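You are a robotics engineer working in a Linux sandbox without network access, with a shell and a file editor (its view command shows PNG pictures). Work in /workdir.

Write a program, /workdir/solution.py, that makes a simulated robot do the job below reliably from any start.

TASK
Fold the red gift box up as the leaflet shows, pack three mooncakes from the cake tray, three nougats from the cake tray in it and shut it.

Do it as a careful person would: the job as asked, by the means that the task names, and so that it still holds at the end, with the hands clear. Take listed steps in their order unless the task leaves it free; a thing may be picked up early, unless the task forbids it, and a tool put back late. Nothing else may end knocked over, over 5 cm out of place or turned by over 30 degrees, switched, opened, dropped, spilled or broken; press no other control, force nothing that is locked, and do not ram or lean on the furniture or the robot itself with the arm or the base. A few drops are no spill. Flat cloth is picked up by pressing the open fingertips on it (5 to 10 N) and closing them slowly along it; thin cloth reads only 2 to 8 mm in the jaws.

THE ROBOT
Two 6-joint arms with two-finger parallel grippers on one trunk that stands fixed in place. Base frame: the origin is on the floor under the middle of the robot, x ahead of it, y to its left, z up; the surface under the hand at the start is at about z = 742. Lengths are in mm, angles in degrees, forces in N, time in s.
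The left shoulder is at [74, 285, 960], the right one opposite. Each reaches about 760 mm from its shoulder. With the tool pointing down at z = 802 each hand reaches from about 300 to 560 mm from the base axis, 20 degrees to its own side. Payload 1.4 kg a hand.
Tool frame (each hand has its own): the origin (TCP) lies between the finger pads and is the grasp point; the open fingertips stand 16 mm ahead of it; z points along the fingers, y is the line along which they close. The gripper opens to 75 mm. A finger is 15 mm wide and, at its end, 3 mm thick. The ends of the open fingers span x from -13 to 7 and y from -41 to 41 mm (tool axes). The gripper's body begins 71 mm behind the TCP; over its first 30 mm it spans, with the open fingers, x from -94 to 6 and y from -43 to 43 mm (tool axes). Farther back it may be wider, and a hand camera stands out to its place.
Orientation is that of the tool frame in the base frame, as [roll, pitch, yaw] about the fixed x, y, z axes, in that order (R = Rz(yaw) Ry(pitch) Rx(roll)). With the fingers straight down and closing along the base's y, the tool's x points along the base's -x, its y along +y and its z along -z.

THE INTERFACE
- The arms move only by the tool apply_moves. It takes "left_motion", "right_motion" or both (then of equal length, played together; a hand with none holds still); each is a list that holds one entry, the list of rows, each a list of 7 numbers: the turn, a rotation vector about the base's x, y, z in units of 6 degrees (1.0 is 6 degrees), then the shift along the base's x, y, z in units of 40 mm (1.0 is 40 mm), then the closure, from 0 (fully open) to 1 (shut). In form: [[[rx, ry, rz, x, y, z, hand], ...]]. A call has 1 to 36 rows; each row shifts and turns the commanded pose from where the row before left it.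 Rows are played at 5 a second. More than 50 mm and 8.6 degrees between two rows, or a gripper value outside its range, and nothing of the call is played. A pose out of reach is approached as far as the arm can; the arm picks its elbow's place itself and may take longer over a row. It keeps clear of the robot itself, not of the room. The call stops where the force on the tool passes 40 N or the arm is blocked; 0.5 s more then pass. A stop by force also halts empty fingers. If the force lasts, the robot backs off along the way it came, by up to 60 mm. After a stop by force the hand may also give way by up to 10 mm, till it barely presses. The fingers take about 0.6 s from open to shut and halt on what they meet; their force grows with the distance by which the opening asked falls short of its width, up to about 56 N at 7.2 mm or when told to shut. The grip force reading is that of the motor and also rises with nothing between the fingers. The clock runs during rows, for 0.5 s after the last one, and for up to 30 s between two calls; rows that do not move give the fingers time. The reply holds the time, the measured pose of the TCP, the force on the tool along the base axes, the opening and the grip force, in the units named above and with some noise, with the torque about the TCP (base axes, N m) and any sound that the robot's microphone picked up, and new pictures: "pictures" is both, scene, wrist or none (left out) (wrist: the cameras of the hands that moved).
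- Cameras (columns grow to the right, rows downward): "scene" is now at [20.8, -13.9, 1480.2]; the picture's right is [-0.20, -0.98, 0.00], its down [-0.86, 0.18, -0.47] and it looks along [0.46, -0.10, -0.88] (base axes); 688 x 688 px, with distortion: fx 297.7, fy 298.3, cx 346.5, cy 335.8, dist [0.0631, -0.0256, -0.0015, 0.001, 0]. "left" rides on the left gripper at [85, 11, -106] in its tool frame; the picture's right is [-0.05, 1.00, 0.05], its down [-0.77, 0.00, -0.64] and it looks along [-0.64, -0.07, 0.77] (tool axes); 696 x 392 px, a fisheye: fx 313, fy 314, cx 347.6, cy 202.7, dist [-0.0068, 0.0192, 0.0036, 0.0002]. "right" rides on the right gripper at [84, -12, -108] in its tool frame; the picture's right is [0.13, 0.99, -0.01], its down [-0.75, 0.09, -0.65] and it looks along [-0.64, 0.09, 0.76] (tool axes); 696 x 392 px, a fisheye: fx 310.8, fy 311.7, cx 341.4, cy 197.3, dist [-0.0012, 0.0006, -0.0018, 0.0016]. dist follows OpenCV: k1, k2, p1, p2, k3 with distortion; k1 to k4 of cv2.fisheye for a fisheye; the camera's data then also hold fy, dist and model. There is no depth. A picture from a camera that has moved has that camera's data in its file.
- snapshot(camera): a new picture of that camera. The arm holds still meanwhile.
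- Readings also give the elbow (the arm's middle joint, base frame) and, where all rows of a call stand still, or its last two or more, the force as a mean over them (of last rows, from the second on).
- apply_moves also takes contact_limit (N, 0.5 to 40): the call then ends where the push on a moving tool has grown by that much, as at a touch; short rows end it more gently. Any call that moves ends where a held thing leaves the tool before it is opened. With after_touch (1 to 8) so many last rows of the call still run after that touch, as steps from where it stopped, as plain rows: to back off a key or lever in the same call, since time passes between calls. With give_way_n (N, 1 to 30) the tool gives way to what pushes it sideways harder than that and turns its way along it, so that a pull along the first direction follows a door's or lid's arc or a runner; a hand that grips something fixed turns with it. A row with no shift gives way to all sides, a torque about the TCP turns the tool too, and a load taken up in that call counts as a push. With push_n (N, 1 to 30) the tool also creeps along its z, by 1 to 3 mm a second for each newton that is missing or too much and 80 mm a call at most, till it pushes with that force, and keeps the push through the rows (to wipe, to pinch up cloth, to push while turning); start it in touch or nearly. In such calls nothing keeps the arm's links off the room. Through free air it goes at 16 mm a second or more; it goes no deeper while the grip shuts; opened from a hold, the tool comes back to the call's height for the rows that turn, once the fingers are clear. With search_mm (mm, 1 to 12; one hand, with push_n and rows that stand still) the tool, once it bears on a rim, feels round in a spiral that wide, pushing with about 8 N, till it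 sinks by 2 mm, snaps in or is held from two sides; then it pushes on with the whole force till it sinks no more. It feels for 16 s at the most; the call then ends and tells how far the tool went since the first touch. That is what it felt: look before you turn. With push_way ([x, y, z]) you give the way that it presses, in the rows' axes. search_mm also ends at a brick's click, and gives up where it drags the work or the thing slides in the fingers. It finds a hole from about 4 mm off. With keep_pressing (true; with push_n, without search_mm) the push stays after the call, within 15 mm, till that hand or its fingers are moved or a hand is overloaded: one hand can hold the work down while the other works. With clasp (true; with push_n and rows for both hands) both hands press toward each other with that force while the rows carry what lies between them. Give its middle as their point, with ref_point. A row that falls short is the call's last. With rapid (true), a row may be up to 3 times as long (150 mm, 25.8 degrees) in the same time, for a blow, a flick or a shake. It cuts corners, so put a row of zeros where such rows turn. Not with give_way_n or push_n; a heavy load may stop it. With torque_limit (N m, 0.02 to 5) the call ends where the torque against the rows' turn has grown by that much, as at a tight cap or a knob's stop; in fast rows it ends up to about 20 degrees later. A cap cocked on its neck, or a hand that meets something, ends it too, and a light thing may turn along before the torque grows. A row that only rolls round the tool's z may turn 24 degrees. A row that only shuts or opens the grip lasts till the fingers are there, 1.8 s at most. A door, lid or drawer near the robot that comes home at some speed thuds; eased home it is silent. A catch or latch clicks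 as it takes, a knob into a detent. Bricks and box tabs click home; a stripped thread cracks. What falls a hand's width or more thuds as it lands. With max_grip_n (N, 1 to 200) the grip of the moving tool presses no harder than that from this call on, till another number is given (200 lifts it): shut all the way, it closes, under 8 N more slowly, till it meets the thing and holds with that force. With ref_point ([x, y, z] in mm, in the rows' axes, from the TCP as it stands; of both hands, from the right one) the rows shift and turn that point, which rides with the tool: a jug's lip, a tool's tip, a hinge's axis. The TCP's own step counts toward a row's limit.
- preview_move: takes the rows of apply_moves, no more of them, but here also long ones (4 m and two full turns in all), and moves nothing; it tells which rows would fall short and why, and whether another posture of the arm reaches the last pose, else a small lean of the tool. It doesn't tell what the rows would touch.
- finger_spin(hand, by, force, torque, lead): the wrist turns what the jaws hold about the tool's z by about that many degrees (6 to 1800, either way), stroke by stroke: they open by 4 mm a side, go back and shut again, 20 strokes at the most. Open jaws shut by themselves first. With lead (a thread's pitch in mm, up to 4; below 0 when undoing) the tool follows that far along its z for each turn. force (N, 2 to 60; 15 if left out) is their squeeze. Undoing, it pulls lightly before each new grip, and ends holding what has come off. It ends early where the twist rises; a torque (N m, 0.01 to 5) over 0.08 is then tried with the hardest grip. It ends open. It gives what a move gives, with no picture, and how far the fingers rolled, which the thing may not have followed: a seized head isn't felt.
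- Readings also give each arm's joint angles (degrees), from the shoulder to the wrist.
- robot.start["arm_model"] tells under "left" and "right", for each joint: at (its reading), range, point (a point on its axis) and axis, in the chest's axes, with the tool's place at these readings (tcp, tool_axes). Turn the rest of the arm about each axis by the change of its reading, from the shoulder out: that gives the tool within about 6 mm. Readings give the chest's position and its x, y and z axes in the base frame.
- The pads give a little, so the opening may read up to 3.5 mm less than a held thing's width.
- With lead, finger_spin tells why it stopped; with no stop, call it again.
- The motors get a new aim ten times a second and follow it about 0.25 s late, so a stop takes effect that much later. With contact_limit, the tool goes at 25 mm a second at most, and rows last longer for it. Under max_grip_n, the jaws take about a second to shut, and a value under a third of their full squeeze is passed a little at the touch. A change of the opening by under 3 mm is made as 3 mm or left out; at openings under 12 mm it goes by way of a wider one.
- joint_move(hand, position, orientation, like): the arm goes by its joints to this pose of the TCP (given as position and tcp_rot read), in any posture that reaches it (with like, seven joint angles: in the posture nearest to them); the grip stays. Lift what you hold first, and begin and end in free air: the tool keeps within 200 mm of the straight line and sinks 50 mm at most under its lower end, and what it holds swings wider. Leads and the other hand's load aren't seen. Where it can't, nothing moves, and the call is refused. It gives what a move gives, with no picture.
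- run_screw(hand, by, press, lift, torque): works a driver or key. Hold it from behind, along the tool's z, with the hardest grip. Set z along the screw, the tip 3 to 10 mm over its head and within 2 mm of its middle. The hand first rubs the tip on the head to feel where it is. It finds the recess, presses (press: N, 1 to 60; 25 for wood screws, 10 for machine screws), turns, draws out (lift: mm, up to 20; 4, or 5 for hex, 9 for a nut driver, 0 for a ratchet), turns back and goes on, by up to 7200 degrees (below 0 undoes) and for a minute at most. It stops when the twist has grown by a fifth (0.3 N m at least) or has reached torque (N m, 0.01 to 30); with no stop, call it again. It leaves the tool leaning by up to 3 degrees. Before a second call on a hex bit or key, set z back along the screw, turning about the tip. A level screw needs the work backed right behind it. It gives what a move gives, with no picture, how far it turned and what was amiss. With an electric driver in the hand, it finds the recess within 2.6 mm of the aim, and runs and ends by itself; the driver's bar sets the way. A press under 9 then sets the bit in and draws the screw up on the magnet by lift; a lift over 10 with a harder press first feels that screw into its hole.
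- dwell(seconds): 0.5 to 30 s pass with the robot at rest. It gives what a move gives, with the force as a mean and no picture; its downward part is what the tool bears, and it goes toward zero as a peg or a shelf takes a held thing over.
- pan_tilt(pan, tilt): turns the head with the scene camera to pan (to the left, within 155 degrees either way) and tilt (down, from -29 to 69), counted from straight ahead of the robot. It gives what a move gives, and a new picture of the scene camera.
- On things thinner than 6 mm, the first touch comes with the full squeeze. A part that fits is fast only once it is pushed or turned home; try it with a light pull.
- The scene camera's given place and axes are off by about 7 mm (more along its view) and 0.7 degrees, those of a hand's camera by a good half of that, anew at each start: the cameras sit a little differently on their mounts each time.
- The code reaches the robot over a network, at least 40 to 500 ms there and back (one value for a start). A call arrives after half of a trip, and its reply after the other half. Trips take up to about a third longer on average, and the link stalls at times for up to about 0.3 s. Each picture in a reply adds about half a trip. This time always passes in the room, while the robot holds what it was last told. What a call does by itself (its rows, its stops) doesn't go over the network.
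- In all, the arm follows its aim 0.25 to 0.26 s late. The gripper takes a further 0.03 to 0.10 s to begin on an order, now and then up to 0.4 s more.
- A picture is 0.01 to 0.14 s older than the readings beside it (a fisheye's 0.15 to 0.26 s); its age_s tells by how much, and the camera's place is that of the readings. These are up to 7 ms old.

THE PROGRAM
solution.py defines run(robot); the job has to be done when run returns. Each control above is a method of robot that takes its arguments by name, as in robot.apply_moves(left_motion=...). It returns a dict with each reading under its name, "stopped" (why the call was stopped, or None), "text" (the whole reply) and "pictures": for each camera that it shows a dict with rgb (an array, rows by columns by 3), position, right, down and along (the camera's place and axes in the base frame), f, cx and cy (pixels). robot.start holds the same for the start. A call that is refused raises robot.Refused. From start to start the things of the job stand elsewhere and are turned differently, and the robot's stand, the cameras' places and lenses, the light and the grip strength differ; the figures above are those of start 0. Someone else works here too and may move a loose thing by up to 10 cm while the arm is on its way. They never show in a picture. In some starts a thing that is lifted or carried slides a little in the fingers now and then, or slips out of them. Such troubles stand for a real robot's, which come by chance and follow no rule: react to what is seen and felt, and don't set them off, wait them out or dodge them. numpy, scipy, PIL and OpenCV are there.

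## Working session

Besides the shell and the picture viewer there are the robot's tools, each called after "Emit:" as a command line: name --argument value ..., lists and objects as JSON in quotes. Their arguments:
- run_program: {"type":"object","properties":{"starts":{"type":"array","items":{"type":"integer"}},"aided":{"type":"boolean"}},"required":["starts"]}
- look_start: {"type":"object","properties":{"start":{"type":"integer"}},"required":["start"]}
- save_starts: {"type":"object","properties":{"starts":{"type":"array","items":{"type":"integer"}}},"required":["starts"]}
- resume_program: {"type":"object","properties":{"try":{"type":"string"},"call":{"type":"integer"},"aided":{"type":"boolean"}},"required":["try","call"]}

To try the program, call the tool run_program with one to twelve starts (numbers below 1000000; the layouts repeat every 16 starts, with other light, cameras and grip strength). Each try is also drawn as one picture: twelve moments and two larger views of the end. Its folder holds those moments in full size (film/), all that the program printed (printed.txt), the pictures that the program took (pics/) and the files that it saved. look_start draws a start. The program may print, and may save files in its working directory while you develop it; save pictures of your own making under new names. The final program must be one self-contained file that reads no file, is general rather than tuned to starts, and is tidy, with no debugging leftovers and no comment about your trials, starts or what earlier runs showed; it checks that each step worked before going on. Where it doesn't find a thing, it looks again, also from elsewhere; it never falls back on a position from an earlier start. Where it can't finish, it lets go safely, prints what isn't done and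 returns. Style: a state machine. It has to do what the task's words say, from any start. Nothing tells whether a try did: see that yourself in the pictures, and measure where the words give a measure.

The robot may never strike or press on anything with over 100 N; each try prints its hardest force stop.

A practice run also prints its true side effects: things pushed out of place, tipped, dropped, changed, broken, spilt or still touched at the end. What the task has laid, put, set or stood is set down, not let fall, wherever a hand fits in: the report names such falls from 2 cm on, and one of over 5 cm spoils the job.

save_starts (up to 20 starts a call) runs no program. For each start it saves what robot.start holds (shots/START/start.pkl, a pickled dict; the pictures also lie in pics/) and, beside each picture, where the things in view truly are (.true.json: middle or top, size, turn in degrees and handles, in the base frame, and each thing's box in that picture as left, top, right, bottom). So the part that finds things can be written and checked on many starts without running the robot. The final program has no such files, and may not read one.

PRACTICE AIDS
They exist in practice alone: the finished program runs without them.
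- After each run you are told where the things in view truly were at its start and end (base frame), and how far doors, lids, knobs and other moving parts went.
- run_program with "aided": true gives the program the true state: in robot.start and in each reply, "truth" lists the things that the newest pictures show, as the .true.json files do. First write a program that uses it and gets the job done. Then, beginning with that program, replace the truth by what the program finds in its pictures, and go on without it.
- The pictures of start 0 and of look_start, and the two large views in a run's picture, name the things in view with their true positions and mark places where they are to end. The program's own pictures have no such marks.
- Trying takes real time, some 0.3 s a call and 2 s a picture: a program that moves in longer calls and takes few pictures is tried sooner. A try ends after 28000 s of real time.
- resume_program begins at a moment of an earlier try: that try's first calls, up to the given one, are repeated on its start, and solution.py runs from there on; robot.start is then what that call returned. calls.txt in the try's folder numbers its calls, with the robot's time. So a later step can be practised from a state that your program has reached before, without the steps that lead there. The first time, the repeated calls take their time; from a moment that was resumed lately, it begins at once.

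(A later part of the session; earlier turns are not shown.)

View /workdir/tmp/a.png

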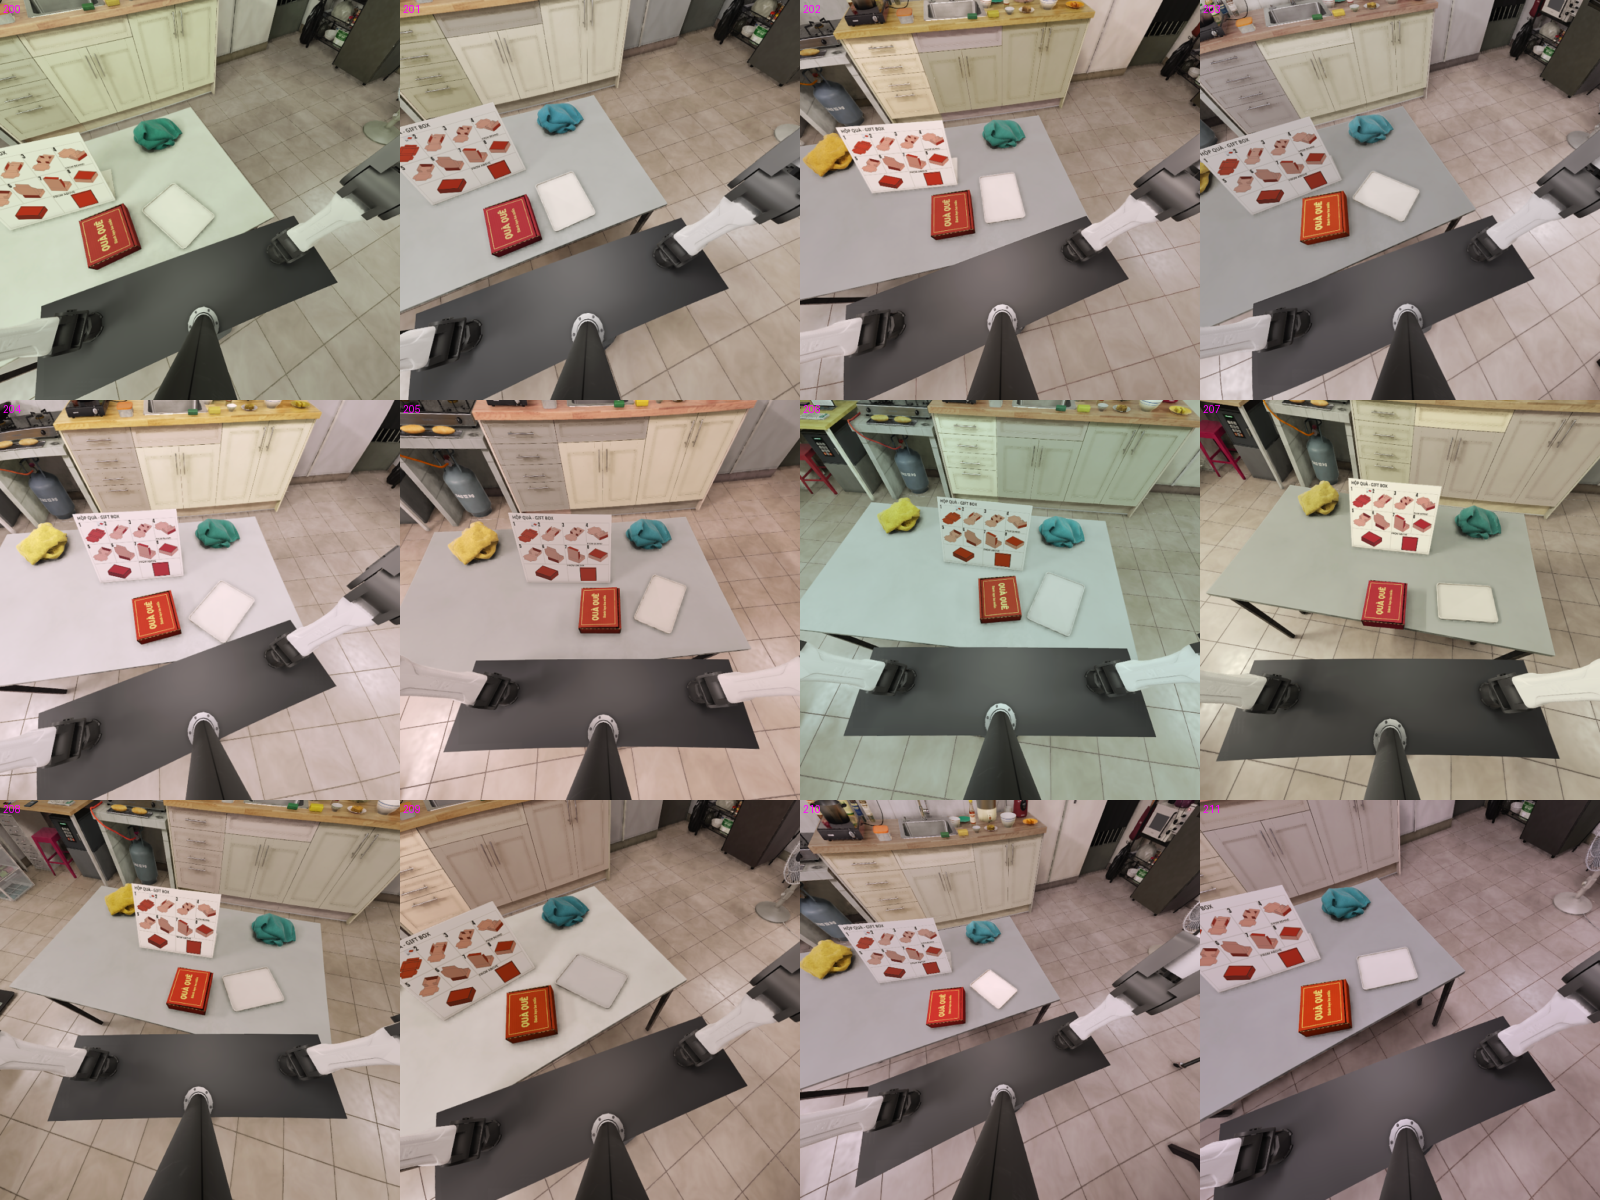

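Emit:
run_program --starts '[212,213,214,215,216,217,218,219,220,221,222,223]'

```text
start 212: the program ran to its end; ended at 651 s after 172 calls; force stops 0; side effects: none; picture: runs/108_start212/film.png
truly, at the start (base frame, mm): red gift box middle [476.0, 291.0, 751.0], turned 27.0 degrees; mooncake middle [488.0, 0.0, 765.0], turned 160.0 degrees; red gift box inside top [476.0, 292.0, 753.0], turned 27.0 degrees; mooncake middle [582.0, 12.0, 765.0], turned -34.0 degrees; mooncake middle [385.0, 14.0, 765.0], turned 105.0 degrees; nougat middle [403.0, -85.0, 764.0], turned 63.0 degrees; nougat middle [503.0, -77.0, 764.0], turned 35.0 degrees; nougat middle [583.0, -97.0, 764.0], turned -152.0 degrees; red gift box left front ear middle [413.0, 132.0, 751.0], turned to -0.0 degrees (shut 90.0, open 0.0); red gift box left side middle [362.0, 233.0, 751.0], turned to 0.0 degrees (shut 90.0, open 0.0); red gift box left back ear middle [311.0, 333.0, 751.0], turned to 0.0 degrees (shut 90.0, open 0.0); red gift box front wall middle [528.0, 190.0, 751.0], turned to -0.0 degrees (shut 90.0, open 0.0); red gift box wall top middle [541.0, 163.0, 751.0], turned to -0.0 degrees (shut 90.0, open 0.0); red gift box inner wall middle [555.0, 137.0, 751.0], turned to 0.0 degrees (shut 90.0, open 0.0); cake tray middle [494.0, -37.0, 756.0], turned -93.0 degrees; red gift box back wall middle [425.0, 392.0, 751.0], turned to -0.0 degrees (shut 90.0, open 0.0)
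truly, at the end (base frame, mm): red gift box middle [476.0, 291.0, 751.0], turned 27.0 degrees; mooncake middle [488.0, 0.0, 765.0], turned 160.0 degrees; red gift box inside top [476.0, 292.0, 753.0], turned 27.0 degrees; mooncake middle [582.0, 12.0, 765.0], turned -34.0 degrees; mooncake middle [385.0, 14.0, 765.0], turned 105.0 degrees; nougat middle [403.0, -85.0, 764.0], turned 63.0 degrees; nougat middle [503.0, -77.0, 764.0], turned 35.0 degrees; nougat middle [583.0, -97.0, 764.0], turned -152.0 degrees; red gift box lid flap middle [329.0, 580.0, 751.0], turned to 0.0 degrees (shut 90.0, open 0.0); red gift box left lid wing middle [270.0, 438.0, 751.0], turned to 0.0 degrees (shut 90.0, open 0.0); red gift box lid middle [376.0, 488.0, 751.0], turned to 0.0 degrees (shut 90.0, open 0.0); red gift box left back ear middle [311.0, 333.0, 751.0], turned to 0.0 degrees (shut 90.0, open 0.0); red gift box right lid wing middle [480.0, 544.0, 751.0], turned to 0.0 degrees (shut 90.0, open 0.0)
truly, parts that move: red gift box left front ear turns from 90 (shut) to 0 (open) degrees: -0 at the start, -0 to -0 on the way, -0 at the end; red gift box left side turns from 90 (shut) to 0 (open) degrees: 0 at the start, 0 to 0 on the way, 0 at the end; red gift box left back ear turns from 90 (shut) to 0 (open) degrees: 0 at the start, 0 to 0 on the way, 0 at the end; red gift box front wall turns from 90 (shut) to 0 (open) degrees: -0 at the start, -0 to -0 on the way, -0 at the end; red gift box wall top turns from 90 (shut) to 0 (open) degrees: -0 at the start, -0 to -0 on the way, -0 at the end; red gift box inner wall turns from 90 (shut) to 0 (open) degrees: 0 at the start, 0 to 0 on the way, 0 at the end; red gift box back wall turns from 90 (shut) to 0 (open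) degrees: -0 at the start, -0 to -0 on the way, -0 at the end; red gift box lid flap turns from 90 (shut) to 0 (open) degrees: 0 at the start, 0 to 0 on the way, 0 at the end
clear tray: the fingers do not hold the tray's rim
clear tray: the fingers do not hold the tray's rim
clear tray: the fingers do not hold the tray's rim
raise sides: the hands have no room for this
raise sides: the hands have no room for this
raise sides: the hands have no room for this
raise sides: the hands have no room for this
raise sides: the hands have no room for this
raise sides: the hands have no room for this
raise sides: the hands have no room for this
raise sides: the hands have no room for this
raise sides: the hands have no room for this
raise sides: the hands have no room for this
raise sides: the hands have no room for this
raise sides: the hands have no room for this
Not done: raise sides, tuck ears, raise front, right sides, roll front, crease lid, raise back, find cakes, settle cake, take cake, place cake, shut lid, clear box, return tray, check lid

start 213: the program ran to its end; ended at 1605 s after 766 calls; force stops 0; side effects: none; picture: runs/108_start213/film.png
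truly, at the start (base frame, mm): red gift box middle [379.0, 260.0, 747.0], turned 18.0 degrees; mooncake middle [483.0, -72.0, 759.0], turned -155.0 degrees; red gift box inside top [379.0, 262.0, 748.0], turned 18.0 degrees; mooncake middle [331.0, -15.0, 759.0], turned -87.0 degrees; mooncake middle [392.0, 13.0, 759.0], turned -72.0 degrees; nougat middle [346.0, -89.0, 759.0], turned -74.0 degrees; nougat middle [420.0, -83.0, 759.0], turned -156.0 degrees; nougat middle [488.0, 0.0, 759.0], turned -15.0 degrees; red gift box left front ear middle [293.0, 114.0, 747.0], turned to -0.0 degrees (shut 90.0, open 0.0); red gift box left side middle [258.0, 220.0, 747.0], turned to 0.0 degrees (shut 90.0, open 0.0); red gift box front wall middle [415.0, 153.0, 747.0], turned to -0.0 degrees (shut 90.0, open 0.0); red gift box wall top middle [424.0, 124.0, 747.0], turned to -0.0 degrees (shut 90.0, open 0.0); red gift box inner wall middle [433.0, 97.0, 747.0], turned to -0.0 degrees (shut 90.0, open 0.0); red gift box left back ear middle [223.0, 327.0, 747.0], turned to 0.0 degrees (shut 90.0, open 0.0); red gift box back wall middle [344.0, 368.0, 747.0], turned to -0.0 degrees (shut 90.0, open 0.0); cake tray middle [414.0, -50.0, 751.0], turned 96.0 degrees
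truly, at the end (base frame, mm): 
truly, parts that move: red gift box left front ear turns from 90 (shut) to 0 (open) degrees: -0 at the start, -0.1 to 141.3 on the way, 89.6 at the end; red gift box left side turns from 90 (shut) to 0 (open) degrees: 0 at the start, 0 to 134.1 on the way, 89.7 at the end; red gift box front wall turns from 90 (shut) to 0 (open) degrees: -0 at the start, -0 to 91.8 on the way, 89.6 at the end; red gift box wall top turns from 90 (shut) to 0 (open) degrees: -0 at the start, -0 to 80.4 on the way, 79.9 at the end; red gift box inner wall turns from 90 (shut) to 0 (open) degrees: -0 at the start, -1.1 to 123.1 on the way, 99.2 at the end; red gift box left back ear turns from 90 (shut) to 0 (open) degrees: 0 at the start, -0.1 to 139.7 on the way, 89.5 at the end; red gift box back wall turns from 90 (shut) to 0 (open) degrees: -0 at the start, -0.1 to 88.4 on the way, 87.7 at the end; red gift box lid flap turns from 90 (shut) to 0 (open) degrees: -0 at the start, -0 to 140.6 on the way, 85.7 at the end
take cake: stopped in row 3 (right hand): the held thing left the tool; the commanded pose is now the measured one

start 214: the program ran to its end; ended at 1636 s after 727 calls; force stops 0; side effects: none; picture: runs/108_start214/film.png
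truly, at the start (base frame, mm): red gift box middle [367.0, 220.0, 734.0], turned -1.0 degrees; mooncake middle [359.0, -197.0, 746.0], turned 176.0 degrees; red gift box inside top [367.0, 221.0, 735.0], turned -1.0 degrees; mooncake middle [436.0, -98.0, 746.0], turned 90.0 degrees; mooncake middle [449.0, -197.0, 746.0], turned -92.0 degrees; nougat middle [523.0, -215.0, 747.0], turned -173.0 degrees; nougat middle [347.0, -113.0, 747.0], turned -169.0 degrees; nougat middle [534.0, -131.0, 747.0], turned -40.0 degrees; red gift box front wall middle [365.0, 106.0, 734.0], turned to -0.0 degrees (shut 90.0, open 0.0); red gift box wall top middle [364.0, 76.0, 734.0], turned to -0.0 degrees (shut 90.0, open 0.0); red gift box inner wall middle [364.0, 47.0, 734.0], turned to -0.0 degrees (shut 90.0, open 0.0); red gift box left front ear middle [237.0, 109.0, 734.0], turned to -0.0 degrees (shut 90.0, open 0.0); red gift box left side middle [239.0, 222.0, 734.0], turned to 0.0 degrees (shut 90.0, open 0.0); red gift box right front ear middle [493.0, 105.0, 734.0], turned to 0.0 degrees (shut 90.0, open 0.0); red gift box right side middle [495.0, 217.0, 734.0], turned to 0.0 degrees (shut 90.0, open 0.0); red gift box back wall middle [369.0, 333.0, 734.0], turned to -0.0 degrees (shut 90.0, open 0.0)
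truly, at the end (base frame, mm): 
truly, parts that move: red gift box front wall turns from 90 (shut) to 0 (open) degrees: -0 at the start, -0 to 94.4 on the way, 89.5 at the end; red gift box wall top turns from 90 (shut) to 0 (open) degrees: -0 at the start, -0.5 to 81.7 on the way, 81.1 at the end; red gift box inner wall turns from 90 (shut) to 0 (open) degrees: -0 at the start, -0.3 to 120.3 on the way, 98 at the end; red gift box left front ear turns from 90 (shut) to 0 (open) degrees: -0 at the start, -1.3 to 141.6 on the way, 89.6 at the end; red gift box left side turns from 90 (shut) to 0 (open) degrees: 0 at the start, 0 to 135 on the way, 89.7 at the end; red gift box right front ear turns from 90 (shut) to 0 (open) degrees: 0 at the start, -2.1 to 154.9 on the way, 89.6 at the end; red gift box right side turns from 90 (shut) to 0 (open) degrees: 0 at the start, 0 to 135.4 on the way, 89.7 at the end; red gift box back wall turns from 90 (shut) to 0 (open) degrees: -0 at the start, -0 to 88.5 on the way, 87.8 at the end

start 215: the program ran to its end; ended at 1846 s after 808 calls; force stops 0; side effects: none; picture: runs/108_start215/film.png
truly, at the start (base frame, mm): red gift box middle [498.0, 117.0, 735.0], turned 17.0 degrees; mooncake middle [427.0, -273.0, 748.0], turned 32.0 degrees; red gift box inside top [498.0, 119.0, 736.0], turned 17.0 degrees; mooncake middle [536.0, -274.0, 748.0], turned 154.0 degrees; mooncake middle [471.0, -342.0, 748.0], turned 57.0 degrees; nougat middle [334.0, -332.0, 748.0], turned -15.0 degrees; nougat middle [482.0, -217.0, 748.0], turned -35.0 degrees; nougat middle [392.0, -404.0, 748.0], turned -10.0 degrees; cake tray middle [434.0, -308.0, 740.0], turned -51.0 degrees; red gift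 box left front ear middle [409.0, -28.0, 735.0], turned to -0.0 degrees (shut 90.0, open 0.0); red gift box left side middle [376.0, 79.0, 735.0], turned to 0.0 degrees (shut 90.0, open 0.0); red gift box left back ear middle [343.0, 187.0, 735.0], turned to 0.0 degrees (shut 90.0, open 0.0); red gift box front wall middle [532.0, 9.0, 735.0], turned to -0.0 degrees (shut 90.0, open 0.0); red gift box wall top middle [541.0, -19.0, 735.0], turned to -0.0 degrees (shut 90.0, open 0.0); red gift box inner wall middle [550.0, -47.0, 735.0], turned to -0.0 degrees (shut 90.0, open 0.0); red gift box back wall middle [465.0, 226.0, 735.0], turned to -0.0 degrees (shut 90.0, open 0.0)
truly, at the end (base frame, mm): 
truly, parts that move: red gift box left front ear turns from 90 (shut) to 0 (open) degrees: -0 at the start, -0.8 to 160.5 on the way, 89.6 at the end; red gift box left side turns from 90 (shut) to 0 (open) degrees: 0 at the start, 0 to 134.6 on the way, 89.5 at the end; red gift box left back ear turns from 90 (shut) to 0 (open) degrees: 0 at the start, -0.8 to 139.9 on the way, 89.5 at the end; red gift box front wall turns from 90 (shut) to 0 (open) degrees: -0 at the start, -0 to 93.3 on the way, 89.5 at the end; red gift box wall top turns from 90 (shut) to 0 (open) degrees: -0 at the start, -0.7 to 80.8 on the way, 80.5 at the end; red gift box inner wall turns from 90 (shut) to 0 (open) degrees: -0 at the start, -0.9 to 122.8 on the way, 98.6 at the end; red gift box back wall turns from 90 (shut) to 0 (open) degrees: -0 at the start, -0.1 to 87.6 on the way, 87.6 at the end; red gift box left lid wing turns from 90 (shut) to 0 (open) degrees: 0 at the start, 0 to 158 on the way, 94 at the end
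crease lid: a hand fell short of its goal

start 216: the program ran to its end; ended at 1704 s after 715 calls; force stops 0; side effects: none; picture: runs/108_start216/film.png
truly, at the start (base frame, mm): red gift box middle [284.0, 386.0, 743.0], turned 5.0 degrees; mooncake middle [400.0, -37.0, 756.0], turned 130.0 degrees; red gift box inside top [283.0, 388.0, 744.0], turned 5.0 degrees; mooncake middle [338.0, -94.0, 756.0], turned -64.0 degrees; mooncake middle [419.0, 53.0, 756.0], turned 132.0 degrees; nougat middle [351.0, 23.0, 755.0], turned -23.0 degrees; nougat middle [470.0, -23.0, 755.0], turned 133.0 degrees; nougat middle [277.0, -24.0, 755.0], turned 50.0 degrees; red gift box wall top middle [296.0, 243.0, 743.0], turned to -0.0 degrees (shut 90.0, open 0.0); red gift box inner wall middle [298.0, 214.0, 743.0], turned to -0.0 degrees (shut 90.0, open 0.0); red gift box front wall middle [293.0, 273.0, 743.0], turned to -0.0 degrees (shut 90.0, open 0.0); red gift box right front ear middle [421.0, 285.0, 743.0], turned to 0.0 degrees (shut 90.0, open 0.0); red gift box left front ear middle [165.0, 263.0, 743.0], turned to -0.0 degrees (shut 90.0, open 0.0); red gift box right side middle [411.0, 397.0, 743.0], turned to 0.0 degrees (shut 90.0, open 0.0); red gift box left side middle [156.0, 375.0, 743.0], turned to 0.0 degrees (shut 90.0, open 0.0); red gift box back wall middle [274.0, 499.0, 743.0], turned to -0.0 degrees (shut 90.0, open 0.0)
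truly, at the end (base frame, mm): 
truly, parts that move: red gift box wall top turns from 90 (shut) to 0 (open) degrees: -0 at the start, -0 to 80.3 on the way, 79.8 at the end; red gift box inner wall turns from 90 (shut) to 0 (open) degrees: -0 at the start, -0 to 120.4 on the way, 99.3 at the end; red gift box front wall turns from 90 (shut) to 0 (open) degrees: -0 at the start, -0 to 94.1 on the way, 89.6 at the end; red gift box right front ear turns from 90 (shut) to 0 (open) degrees: 0 at the start, -2.5 to 140.9 on the way, 89.6 at the end; red gift box left front ear turns from 90 (shut) to 0 (open) degrees: -0 at the start, -0.4 to 146 on the way, 89.6 at the end; red gift box right side turns from 90 (shut) to 0 (open) degrees: 0 at the start, 0 to 135.7 on the way, 89.7 at the end; red gift box left side turns from 90 (shut) to 0 (open) degrees: 0 at the start, 0 to 134.4 on the way, 90 at the end; red gift box back wall turns from 90 (shut) to 0 (open) degrees: -0 at the start, -1.7 to 87.8 on the way, 87.7 at the end

start 217: the program ran to its end; ended at 1674 s after 720 calls; force stops 0; side effects: none; picture: runs/108_start217/film.png
truly, at the start (base frame, mm): red gift box middle [445.0, 306.0, 733.0], turned 6.0 degrees; mooncake middle [436.0, -98.0, 746.0], turned 127.0 degrees; red gift box inside top [445.0, 308.0, 735.0], turned 6.0 degrees; mooncake middle [357.0, -121.0, 746.0], turned -44.0 degrees; mooncake middle [509.0, -75.0, 746.0], turned 124.0 degrees; nougat middle [409.0, 7.0, 747.0], turned 69.0 degrees; nougat middle [342.0, -28.0, 747.0], turned 80.0 degrees; nougat middle [520.0, 20.0, 747.0], turned -72.0 degrees; red gift box left front ear middle [329.0, 182.0, 733.0], turned to -0.0 degrees (shut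 90.0, open 0.0); red gift box left side middle [318.0, 294.0, 733.0], turned to 0.0 degrees (shut 90.0, open 0.0); red gift box front wall middle [456.0, 194.0, 733.0], turned to -0.0 degrees (shut 90.0, open 0.0); red gift box wall top middle [459.0, 164.0, 733.0], turned to -0.0 degrees (shut 90.0, open 0.0); red gift box inner wall middle [462.0, 135.0, 733.0], turned to 0.0 degrees (shut 90.0, open 0.0); red gift box left back ear middle [307.0, 406.0, 733.0], turned to 0.0 degrees (shut 90.0, open 0.0); red gift box back wall middle [434.0, 419.0, 733.0], turned to -0.0 degrees (shut 90.0, open 0.0); red gift box right front ear middle [584.0, 207.0, 733.0], turned to -0.0 degrees (shut 90.0, open 0.0)
truly, at the end (base frame, mm): 
truly, parts that move: red gift box left front ear turns from 90 (shut) to 0 (open) degrees: -0 at the start, -3 to 142.9 on the way, 89.6 at the end; red gift box left side turns from 90 (shut) to 0 (open) degrees: 0 at the start, 0 to 136 on the way, 89.7 at the end; red gift box front wall turns from 90 (shut) to 0 (open) degrees: -0 at the start, -0 to 92.8 on the way, 89.6 at the end; red gift box wall top turns from 90 (shut) to 0 (open) degrees: -0 at the start, -0.1 to 80.1 on the way, 79.4 at the end; red gift box inner wall turns from 90 (shut) to 0 (open) degrees: 0 at the start, -1.6 to 122.1 on the way, 99.7 at the end; red gift box left back ear turns from 90 (shut) to 0 (open) degrees: 0 at the start, -3 to 137.1 on the way, 89.5 at the end; red gift box back wall turns from 90 (shut) to 0 (open) degrees: -0 at the start, -0.1 to 90 on the way, 87.8 at the end; red gift box right front ear turns from 90 (shut) to 0 (open) degrees: -0 at the start, -2 to 142.5 on the way, 89.6 at the end
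raise back: a hand fell short of its goal

start 218: the program ran to its end; ended at 1558 s after 726 calls; force stops 0; side effects: none; picture: runs/108_start218/film.png
truly, at the start (base frame, mm): red gift box middle [415.0, 233.0, 734.0], turned -10.0 degrees; mooncake middle [451.0, -131.0, 746.0], turned 131.0 degrees; red gift box inside top [416.0, 235.0, 735.0], turned -10.0 degrees; mooncake middle [532.0, -129.0, 746.0], turned -103.0 degrees; mooncake middle [324.0, -192.0, 746.0], turned -1.0 degrees; nougat middle [415.0, -199.0, 747.0], turned 136.0 degrees; nougat middle [362.0, -130.0, 747.0], turned -172.0 degrees; nougat middle [491.0, -221.0, 747.0], turned 3.0 degrees; red gift box left front ear middle [270.0, 144.0, 734.0], turned to -0.0 degrees (shut 90.0, open 0.0); red gift box front wall middle [396.0, 122.0, 734.0], turned to -0.0 degrees (shut 90.0, open 0.0); red gift box wall top middle [391.0, 92.0, 734.0], turned to -0.0 degrees (shut 90.0, open 0.0); red gift box inner wall middle [386.0, 63.0, 734.0], turned to 0.0 degrees (shut 90.0, open 0.0); red gift box left side middle [289.0, 255.0, 734.0], turned to 0.0 degrees (shut 90.0, open 0.0); red gift box right front ear middle [522.0, 101.0, 734.0], turned to -0.0 degrees (shut 90.0, open 0.0); red gift box left back ear middle [308.0, 366.0, 734.0], turned to 0.0 degrees (shut 90.0, open 0.0); red gift box right side middle [542.0, 211.0, 734.0], turned to 0.0 degrees (shut 90.0, open 0.0)
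truly, at the end (base frame, mm): 
truly, parts that move: red gift box left front ear turns from 90 (shut) to 0 (open) degrees: -0 at the start, -9.5 to 142.8 on the way, 89.6 at the end; red gift box front wall turns from 90 (shut) to 0 (open) degrees: -0 at the start, -0 to 91.7 on the way, 89.6 at the end; red gift box wall top turns from 90 (shut) to 0 (open) degrees: -0 at the start, -0.5 to 80.5 on the way, 80.1 at the end; red gift box inner wall turns from 90 (shut) to 0 (open) degrees: 0 at the start, -0.7 to 121.9 on the way, 99 at the end; red gift box left side turns from 90 (shut) to 0 (open) degrees: 0 at the start, 0 to 139.2 on the way, 89.7 at the end; red gift box right front ear turns from 90 (shut) to 0 (open) degrees: -0 at the start, -3.6 to 143.2 on the way, 84.1 at the end; red gift box left back ear turns from 90 (shut) to 0 (open) degrees: 0 at the start, -9.5 to 141.2 on the way, 89.5 at the end; red gift box right side turns from 90 (shut) to 0 (open) degrees: 0 at the start, 0 to 136.3 on the way, 89.7 at the end

start 219: the simulator could not run this start; take another

start 220: the program ran to its end; ended at 1404 s after 655 calls; force stops 0; side effects: none; picture: runs/108_start220/film.png
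truly, at the start (base frame, mm): red gift box middle [447.0, 215.0, 738.0], turned -32.0 degrees; mooncake middle [342.0, -143.0, 751.0], turned 85.0 degrees; red gift box inside top [448.0, 216.0, 739.0], turned -32.0 degrees; mooncake middle [339.0, -335.0, 751.0], turned -158.0 degrees; mooncake middle [272.0, -193.0, 751.0], turned 94.0 degrees; nougat middle [383.0, -219.0, 750.0], turned 90.0 degrees; nougat middle [296.0, -254.0, 750.0], turned 10.0 degrees; nougat middle [430.0, -295.0, 750.0], turned 27.0 degrees; red gift box inner wall middle [356.0, 68.0, 738.0], turned to 0.0 degrees (shut 90.0, open 0.0); cake tray middle [339.0, -241.0, 743.0], turned -147.0 degrees; red gift box wall top middle [372.0, 93.0, 738.0], turned to -0.0 degrees (shut 90.0, open 0.0); red gift box front wall middle [387.0, 118.0, 738.0], turned to -0.0 degrees (shut 90.0, open 0.0); red gift box left front ear middle [279.0, 186.0, 738.0], turned to -0.0 degrees (shut 90.0, open 0.0); red gift box right front ear middle [497.0, 52.0, 738.0], turned to -0.0 degrees (shut 90.0, open 0.0); red gift box left side middle [338.0, 282.0, 738.0], turned to 0.0 degrees (shut 90.0, open 0.0); red gift box right side middle [556.0, 147.0, 738.0], turned to 0.0 degrees (shut 90.0, open 0.0)
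truly, at the end (base frame, mm): 
truly, parts that move: red gift box inner wall turns from 90 (shut) to 0 (open) degrees: 0 at the start, -0.3 to 120.3 on the way, 99.1 at the end; red gift box wall top turns from 90 (shut) to 0 (open) degrees: -0 at the start, -0.5 to 81.1 on the way, 80 at the end; red gift box front wall turns from 90 (shut) to 0 (open) degrees: -0 at the start, -0 to 93.3 on the way, 89.6 at the end; red gift box left front ear turns from 90 (shut) to 0 (open) degrees: -0 at the start, -0 to 163.6 on the way, 89.6 at the end; red gift box right front ear turns from 90 (shut) to 0 (open) degrees: -0 at the start, -1.7 to 146.6 on the way, 89.6 at the end; red gift box left side turns from 90 (shut) to 0 (open) degrees: 0 at the start, 0 to 133.4 on the way, 89.7 at the end; red gift box right side turns from 90 (shut) to 0 (open) degrees: 0 at the start, 0 to 135.2 on the way, 89.7 at the end; red gift box left back ear turns from 90 (shut) to 0 (open) degrees: 0 at the start, 0 to 145.9 on the way, 89.5 at the end

start 221: the program ran to its end; ended at 1666 s after 794 calls; force stops 0; side effects: none; picture: runs/108_start221/film.png
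truly, at the start (base frame, mm): red gift box middle [337.0, 107.0, 747.0], turned -4.0 degrees; mooncake middle [420.0, -296.0, 759.0], turned 152.0 degrees; red gift box inside top [337.0, 109.0, 748.0], turned -4.0 degrees; mooncake middle [400.0, -202.0, 759.0], turned 96.0 degrees; mooncake middle [360.0, -268.0, 759.0], turned -112.0 degrees; nougat middle [518.0, -353.0, 758.0], turned 167.0 degrees; nougat middle [482.0, -230.0, 758.0], turned -148.0 degrees; nougat middle [545.0, -259.0, 758.0], turned 141.0 degrees; red gift box front wall middle [328.0, -6.0, 747.0], turned to -0.0 degrees (shut 90.0, open 0.0); red gift box wall top middle [326.0, -35.0, 747.0], turned to -0.0 degrees (shut 90.0, open 0.0); red gift box inner wall middle [324.0, -65.0, 747.0], turned to -0.0 degrees (shut 90.0, open 0.0); red gift box left front ear middle [200.0, 5.0, 747.0], turned to -0.0 degrees (shut 90.0, open 0.0); cake tray middle [454.0, -271.0, 751.0], turned 64.0 degrees; red gift box left side middle [209.0, 117.0, 747.0], turned to 0.0 degrees (shut 90.0, open 0.0); red gift box right front ear middle [456.0, -15.0, 747.0], turned to 0.0 degrees (shut 90.0, open 0.0); red gift box right side middle [464.0, 98.0, 747.0], turned to 0.0 degrees (shut 90.0, open 0.0)
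truly, at the end (base frame, mm): red gift box middle [379.0, 19.0, 747.0], turned 12.0 degrees
truly, parts that move: red gift box front wall turns from 90 (shut) to 0 (open) degrees: -0 at the start, -0 to 94.3 on the way, 89.5 at the end; red gift box wall top turns from 90 (shut) to 0 (open) degrees: -0 at the start, -0.7 to 81.3 on the way, 81.2 at the end; red gift box inner wall turns from 90 (shut) to 0 (open) degrees: -0 at the start, -0.8 to 121.5 on the way, 97.9 at the end; red gift box left front ear turns from 90 (shut) to 0 (open) degrees: -0 at the start, -0.4 to 149 on the way, 89.6 at the end; red gift box left side turns from 90 (shut) to 0 (open) degrees: 0 at the start, 0 to 134.2 on the way, 89.5 at the end; red gift box right front ear turns from 90 (shut) to 0 (open) degrees: 0 at the start, -0.6 to 150.9 on the way, 89.6 at the end; red gift box right side turns from 90 (shut) to 0 (open) degrees: 0 at the start, 0 to 134.5 on the way, 89.5 at the end; red gift box left lid wing turns from 90 (shut) to 0 (open) degrees: 0 at the start, 0 to 158.1 on the way, 93.9 at the end
take cake: stopped in row 3 (right hand): the held thing left the tool; the commanded pose is now the measured one
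place cake: stopped in row 1 (right hand): the held thing left the tool; the commanded pose is now the measured one

start 222: the program ran to its end; ended at 1337 s after 619 calls; force stops 0; side effects: none; picture: runs/108_start222/film.png
truly, at the start (base frame, mm): red gift box middle [384.0, 240.0, 733.0], turned -180.0 degrees; mooncake middle [380.0, -301.0, 746.0], turned -159.0 degrees; red gift box inside top [384.0, 238.0, 735.0], turned -180.0 degrees; mooncake middle [326.0, -172.0, 746.0], turned 82.0 degrees; mooncake middle [401.0, -233.0, 746.0], turned 178.0 degrees; nougat middle [293.0, -277.0, 745.0], turned 106.0 degrees; nougat middle [492.0, -281.0, 745.0], turned -2.0 degrees; nougat middle [445.0, -352.0, 745.0], turned 173.0 degrees; red gift box right lid wing middle [267.0, 15.0, 733.0], turned to 0.0 degrees (shut 90.0, open 0.0); red gift box right back ear middle [256.0, 127.0, 733.0], turned to 0.0 degrees (shut 90.0, open 0.0); red gift box lid middle [385.0, 19.0, 733.0], turned to 0.0 degrees (shut 90.0, open 0.0); red gift box lid flap middle [385.0, -85.0, 733.0], turned to -0.0 degrees (shut 90.0, open 0.0); red gift box back wall middle [385.0, 127.0, 733.0], turned to -0.0 degrees (shut 90.0, open 0.0); cake tray middle [398.0, -263.0, 737.0], turned -116.0 degrees; red gift box right side middle [256.0, 239.0, 733.0], turned to 0.0 degrees (shut 90.0, open 0.0); red gift box left lid wing middle [502.0, 16.0, 733.0], turned to 0.0 degrees (shut 90.0, open 0.0)
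truly, at the end (base frame, mm): red gift box middle [400.0, 2.0, 733.0], turned -171.0 degrees
truly, parts that move: red gift box right lid wing turns from 90 (shut) to 0 (open) degrees: 0 at the start, 0 to 156.1 on the way, 92.7 at the end; red gift box right back ear turns from 90 (shut) to 0 (open) degrees: 0 at the start, 0 to 140.2 on the way, 89.5 at the end; red gift box lid turns from 90 (shut) to 0 (open) degrees: 0 at the start, -6 to 92.1 on the way, 91.4 at the end; red gift box lid flap turns from 90 (shut) to 0 (open) degrees: -0 at the start, -0 to 140 on the way, 88.2 at the end; red gift box back wall turns from 90 (shut) to 0 (open) degrees: -0 at the start, -0.1 to 87.5 on the way, 87.5 at the end; red gift box right side turns from 90 (shut) to 0 (open) degrees: 0 at the start, 0 to 133.1 on the way, 89.5 at the end; red gift box left lid wing turns from 90 (shut) to 0 (open) degrees: 0 at the start, 0 to 157.9 on the way, 93.9 at the end; red gift box right front ear turns from 90 (shut) to 0 (open) degrees: -0 at the start, -0 to 143.1 on the way, 89.6 at the end

start 223: the program ran to its end; ended at 178 s after 73 calls; force stops 0; side effects: none; picture: runs/108_start223/film.png
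truly, at the start (base frame, mm): red gift box middle [513.0, 56.0, 734.0], turned -35.0 degrees; mooncake middle [395.0, -256.0, 746.0], turned 137.0 degrees; red gift box inside top [514.0, 57.0, 736.0], turned -35.0 degrees; mooncake middle [506.0, -275.0, 746.0], turned 38.0 degrees; mooncake middle [473.0, -356.0, 746.0], turned 100.0 degrees; nougat middle [399.0, -432.0, 746.0], turned -78.0 degrees; nougat middle [406.0, -333.0, 746.0], turned 14.0 degrees; nougat middle [483.0, -443.0, 746.0], turned -22.0 degrees; red gift box left front ear middle [344.0, 36.0, 734.0], turned to -0.0 degrees (shut 90.0, open 0.0); red gift box inner wall middle [415.0, -86.0, 734.0], turned to -0.0 degrees (shut 90.0, open 0.0); red gift box wall top middle [432.0, -62.0, 734.0], turned to -0.0 degrees (shut 90.0, open 0.0); red gift box front wall middle [449.0, -37.0, 734.0], turned to -0.0 degrees (shut 90.0, open 0.0); red gift box left side middle [408.0, 129.0, 734.0], turned to 0.0 degrees (shut 90.0, open 0.0); red gift box right front ear middle [554.0, -110.0, 734.0], turned to 0.0 degrees (shut 90.0, open 0.0); red gift box left back ear middle [472.0, 221.0, 734.0], turned to 0.0 degrees (shut 90.0, open 0.0); cake tray middle [445.0, -346.0, 738.0], turned -4.0 degrees
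truly, at the end (base frame, mm): red gift box middle [513.0, 56.0, 734.0], turned -35.0 degrees; mooncake middle [395.0, -256.0, 746.0], turned 137.0 degrees; red gift box inside top [514.0, 57.0, 736.0], turned -35.0 degrees; mooncake middle [506.0, -275.0, 746.0], turned 38.0 degrees; mooncake middle [473.0, -356.0, 746.0], turned 100.0 degrees; nougat middle [399.0, -432.0, 746.0], turned -78.0 degrees; nougat middle [406.0, -333.0, 746.0], turned 14.0 degrees; nougat middle [483.0, -443.0, 746.0], turned -22.0 degrees
truly, parts that move: red gift box left front ear turns from 90 (shut) to 0 (open) degrees: -0 at the start, -0 to -0 on the way, -0 at the end; red gift box inner wall turns from 90 (shut) to 0 (open) degrees: -0 at the start, -0 to -0 on the way, -0 at the end; red gift box wall top turns from 90 (shut) to 0 (open) degrees: -0 at the start, -0 to -0 on the way, -0 at the end; red gift box front wall turns from 90 (shut) to 0 (open) degrees: -0 at the start, -0 to -0 on the way, -0 at the end; red gift box left side turns from 90 (shut) to 0 (open) degrees: 0 at the start, 0 to 0 on the way, 0 at the end; red gift box right front ear turns from 90 (shut) to 0 (open) degrees: 0 at the start, 0 to 0 on the way, 0 at the end; red gift box left back ear turns from 90 (shut) to 0 (open) degrees: 0 at the start, 0 to 0 on the way, 0 at the end; red gift box back wall turns from 90 (shut) to 0 (open) degrees: -0 at the start, -0 to -0 on the way, -0 at the end
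find box: a hand's camera does not show its fingertips
find box: a hand's camera does not show its fingertips
find box: a hand's camera does not show its fingertips
find box: a hand's camera does not show its fingertips
Not done: find box, find tray, clear tray, raise sides, tuck ears, raise front, right sides, roll front, crease lid, raise back, find cakes, settle cake, take cake, place cake, shut lid, clear box, return tray, check lid
```

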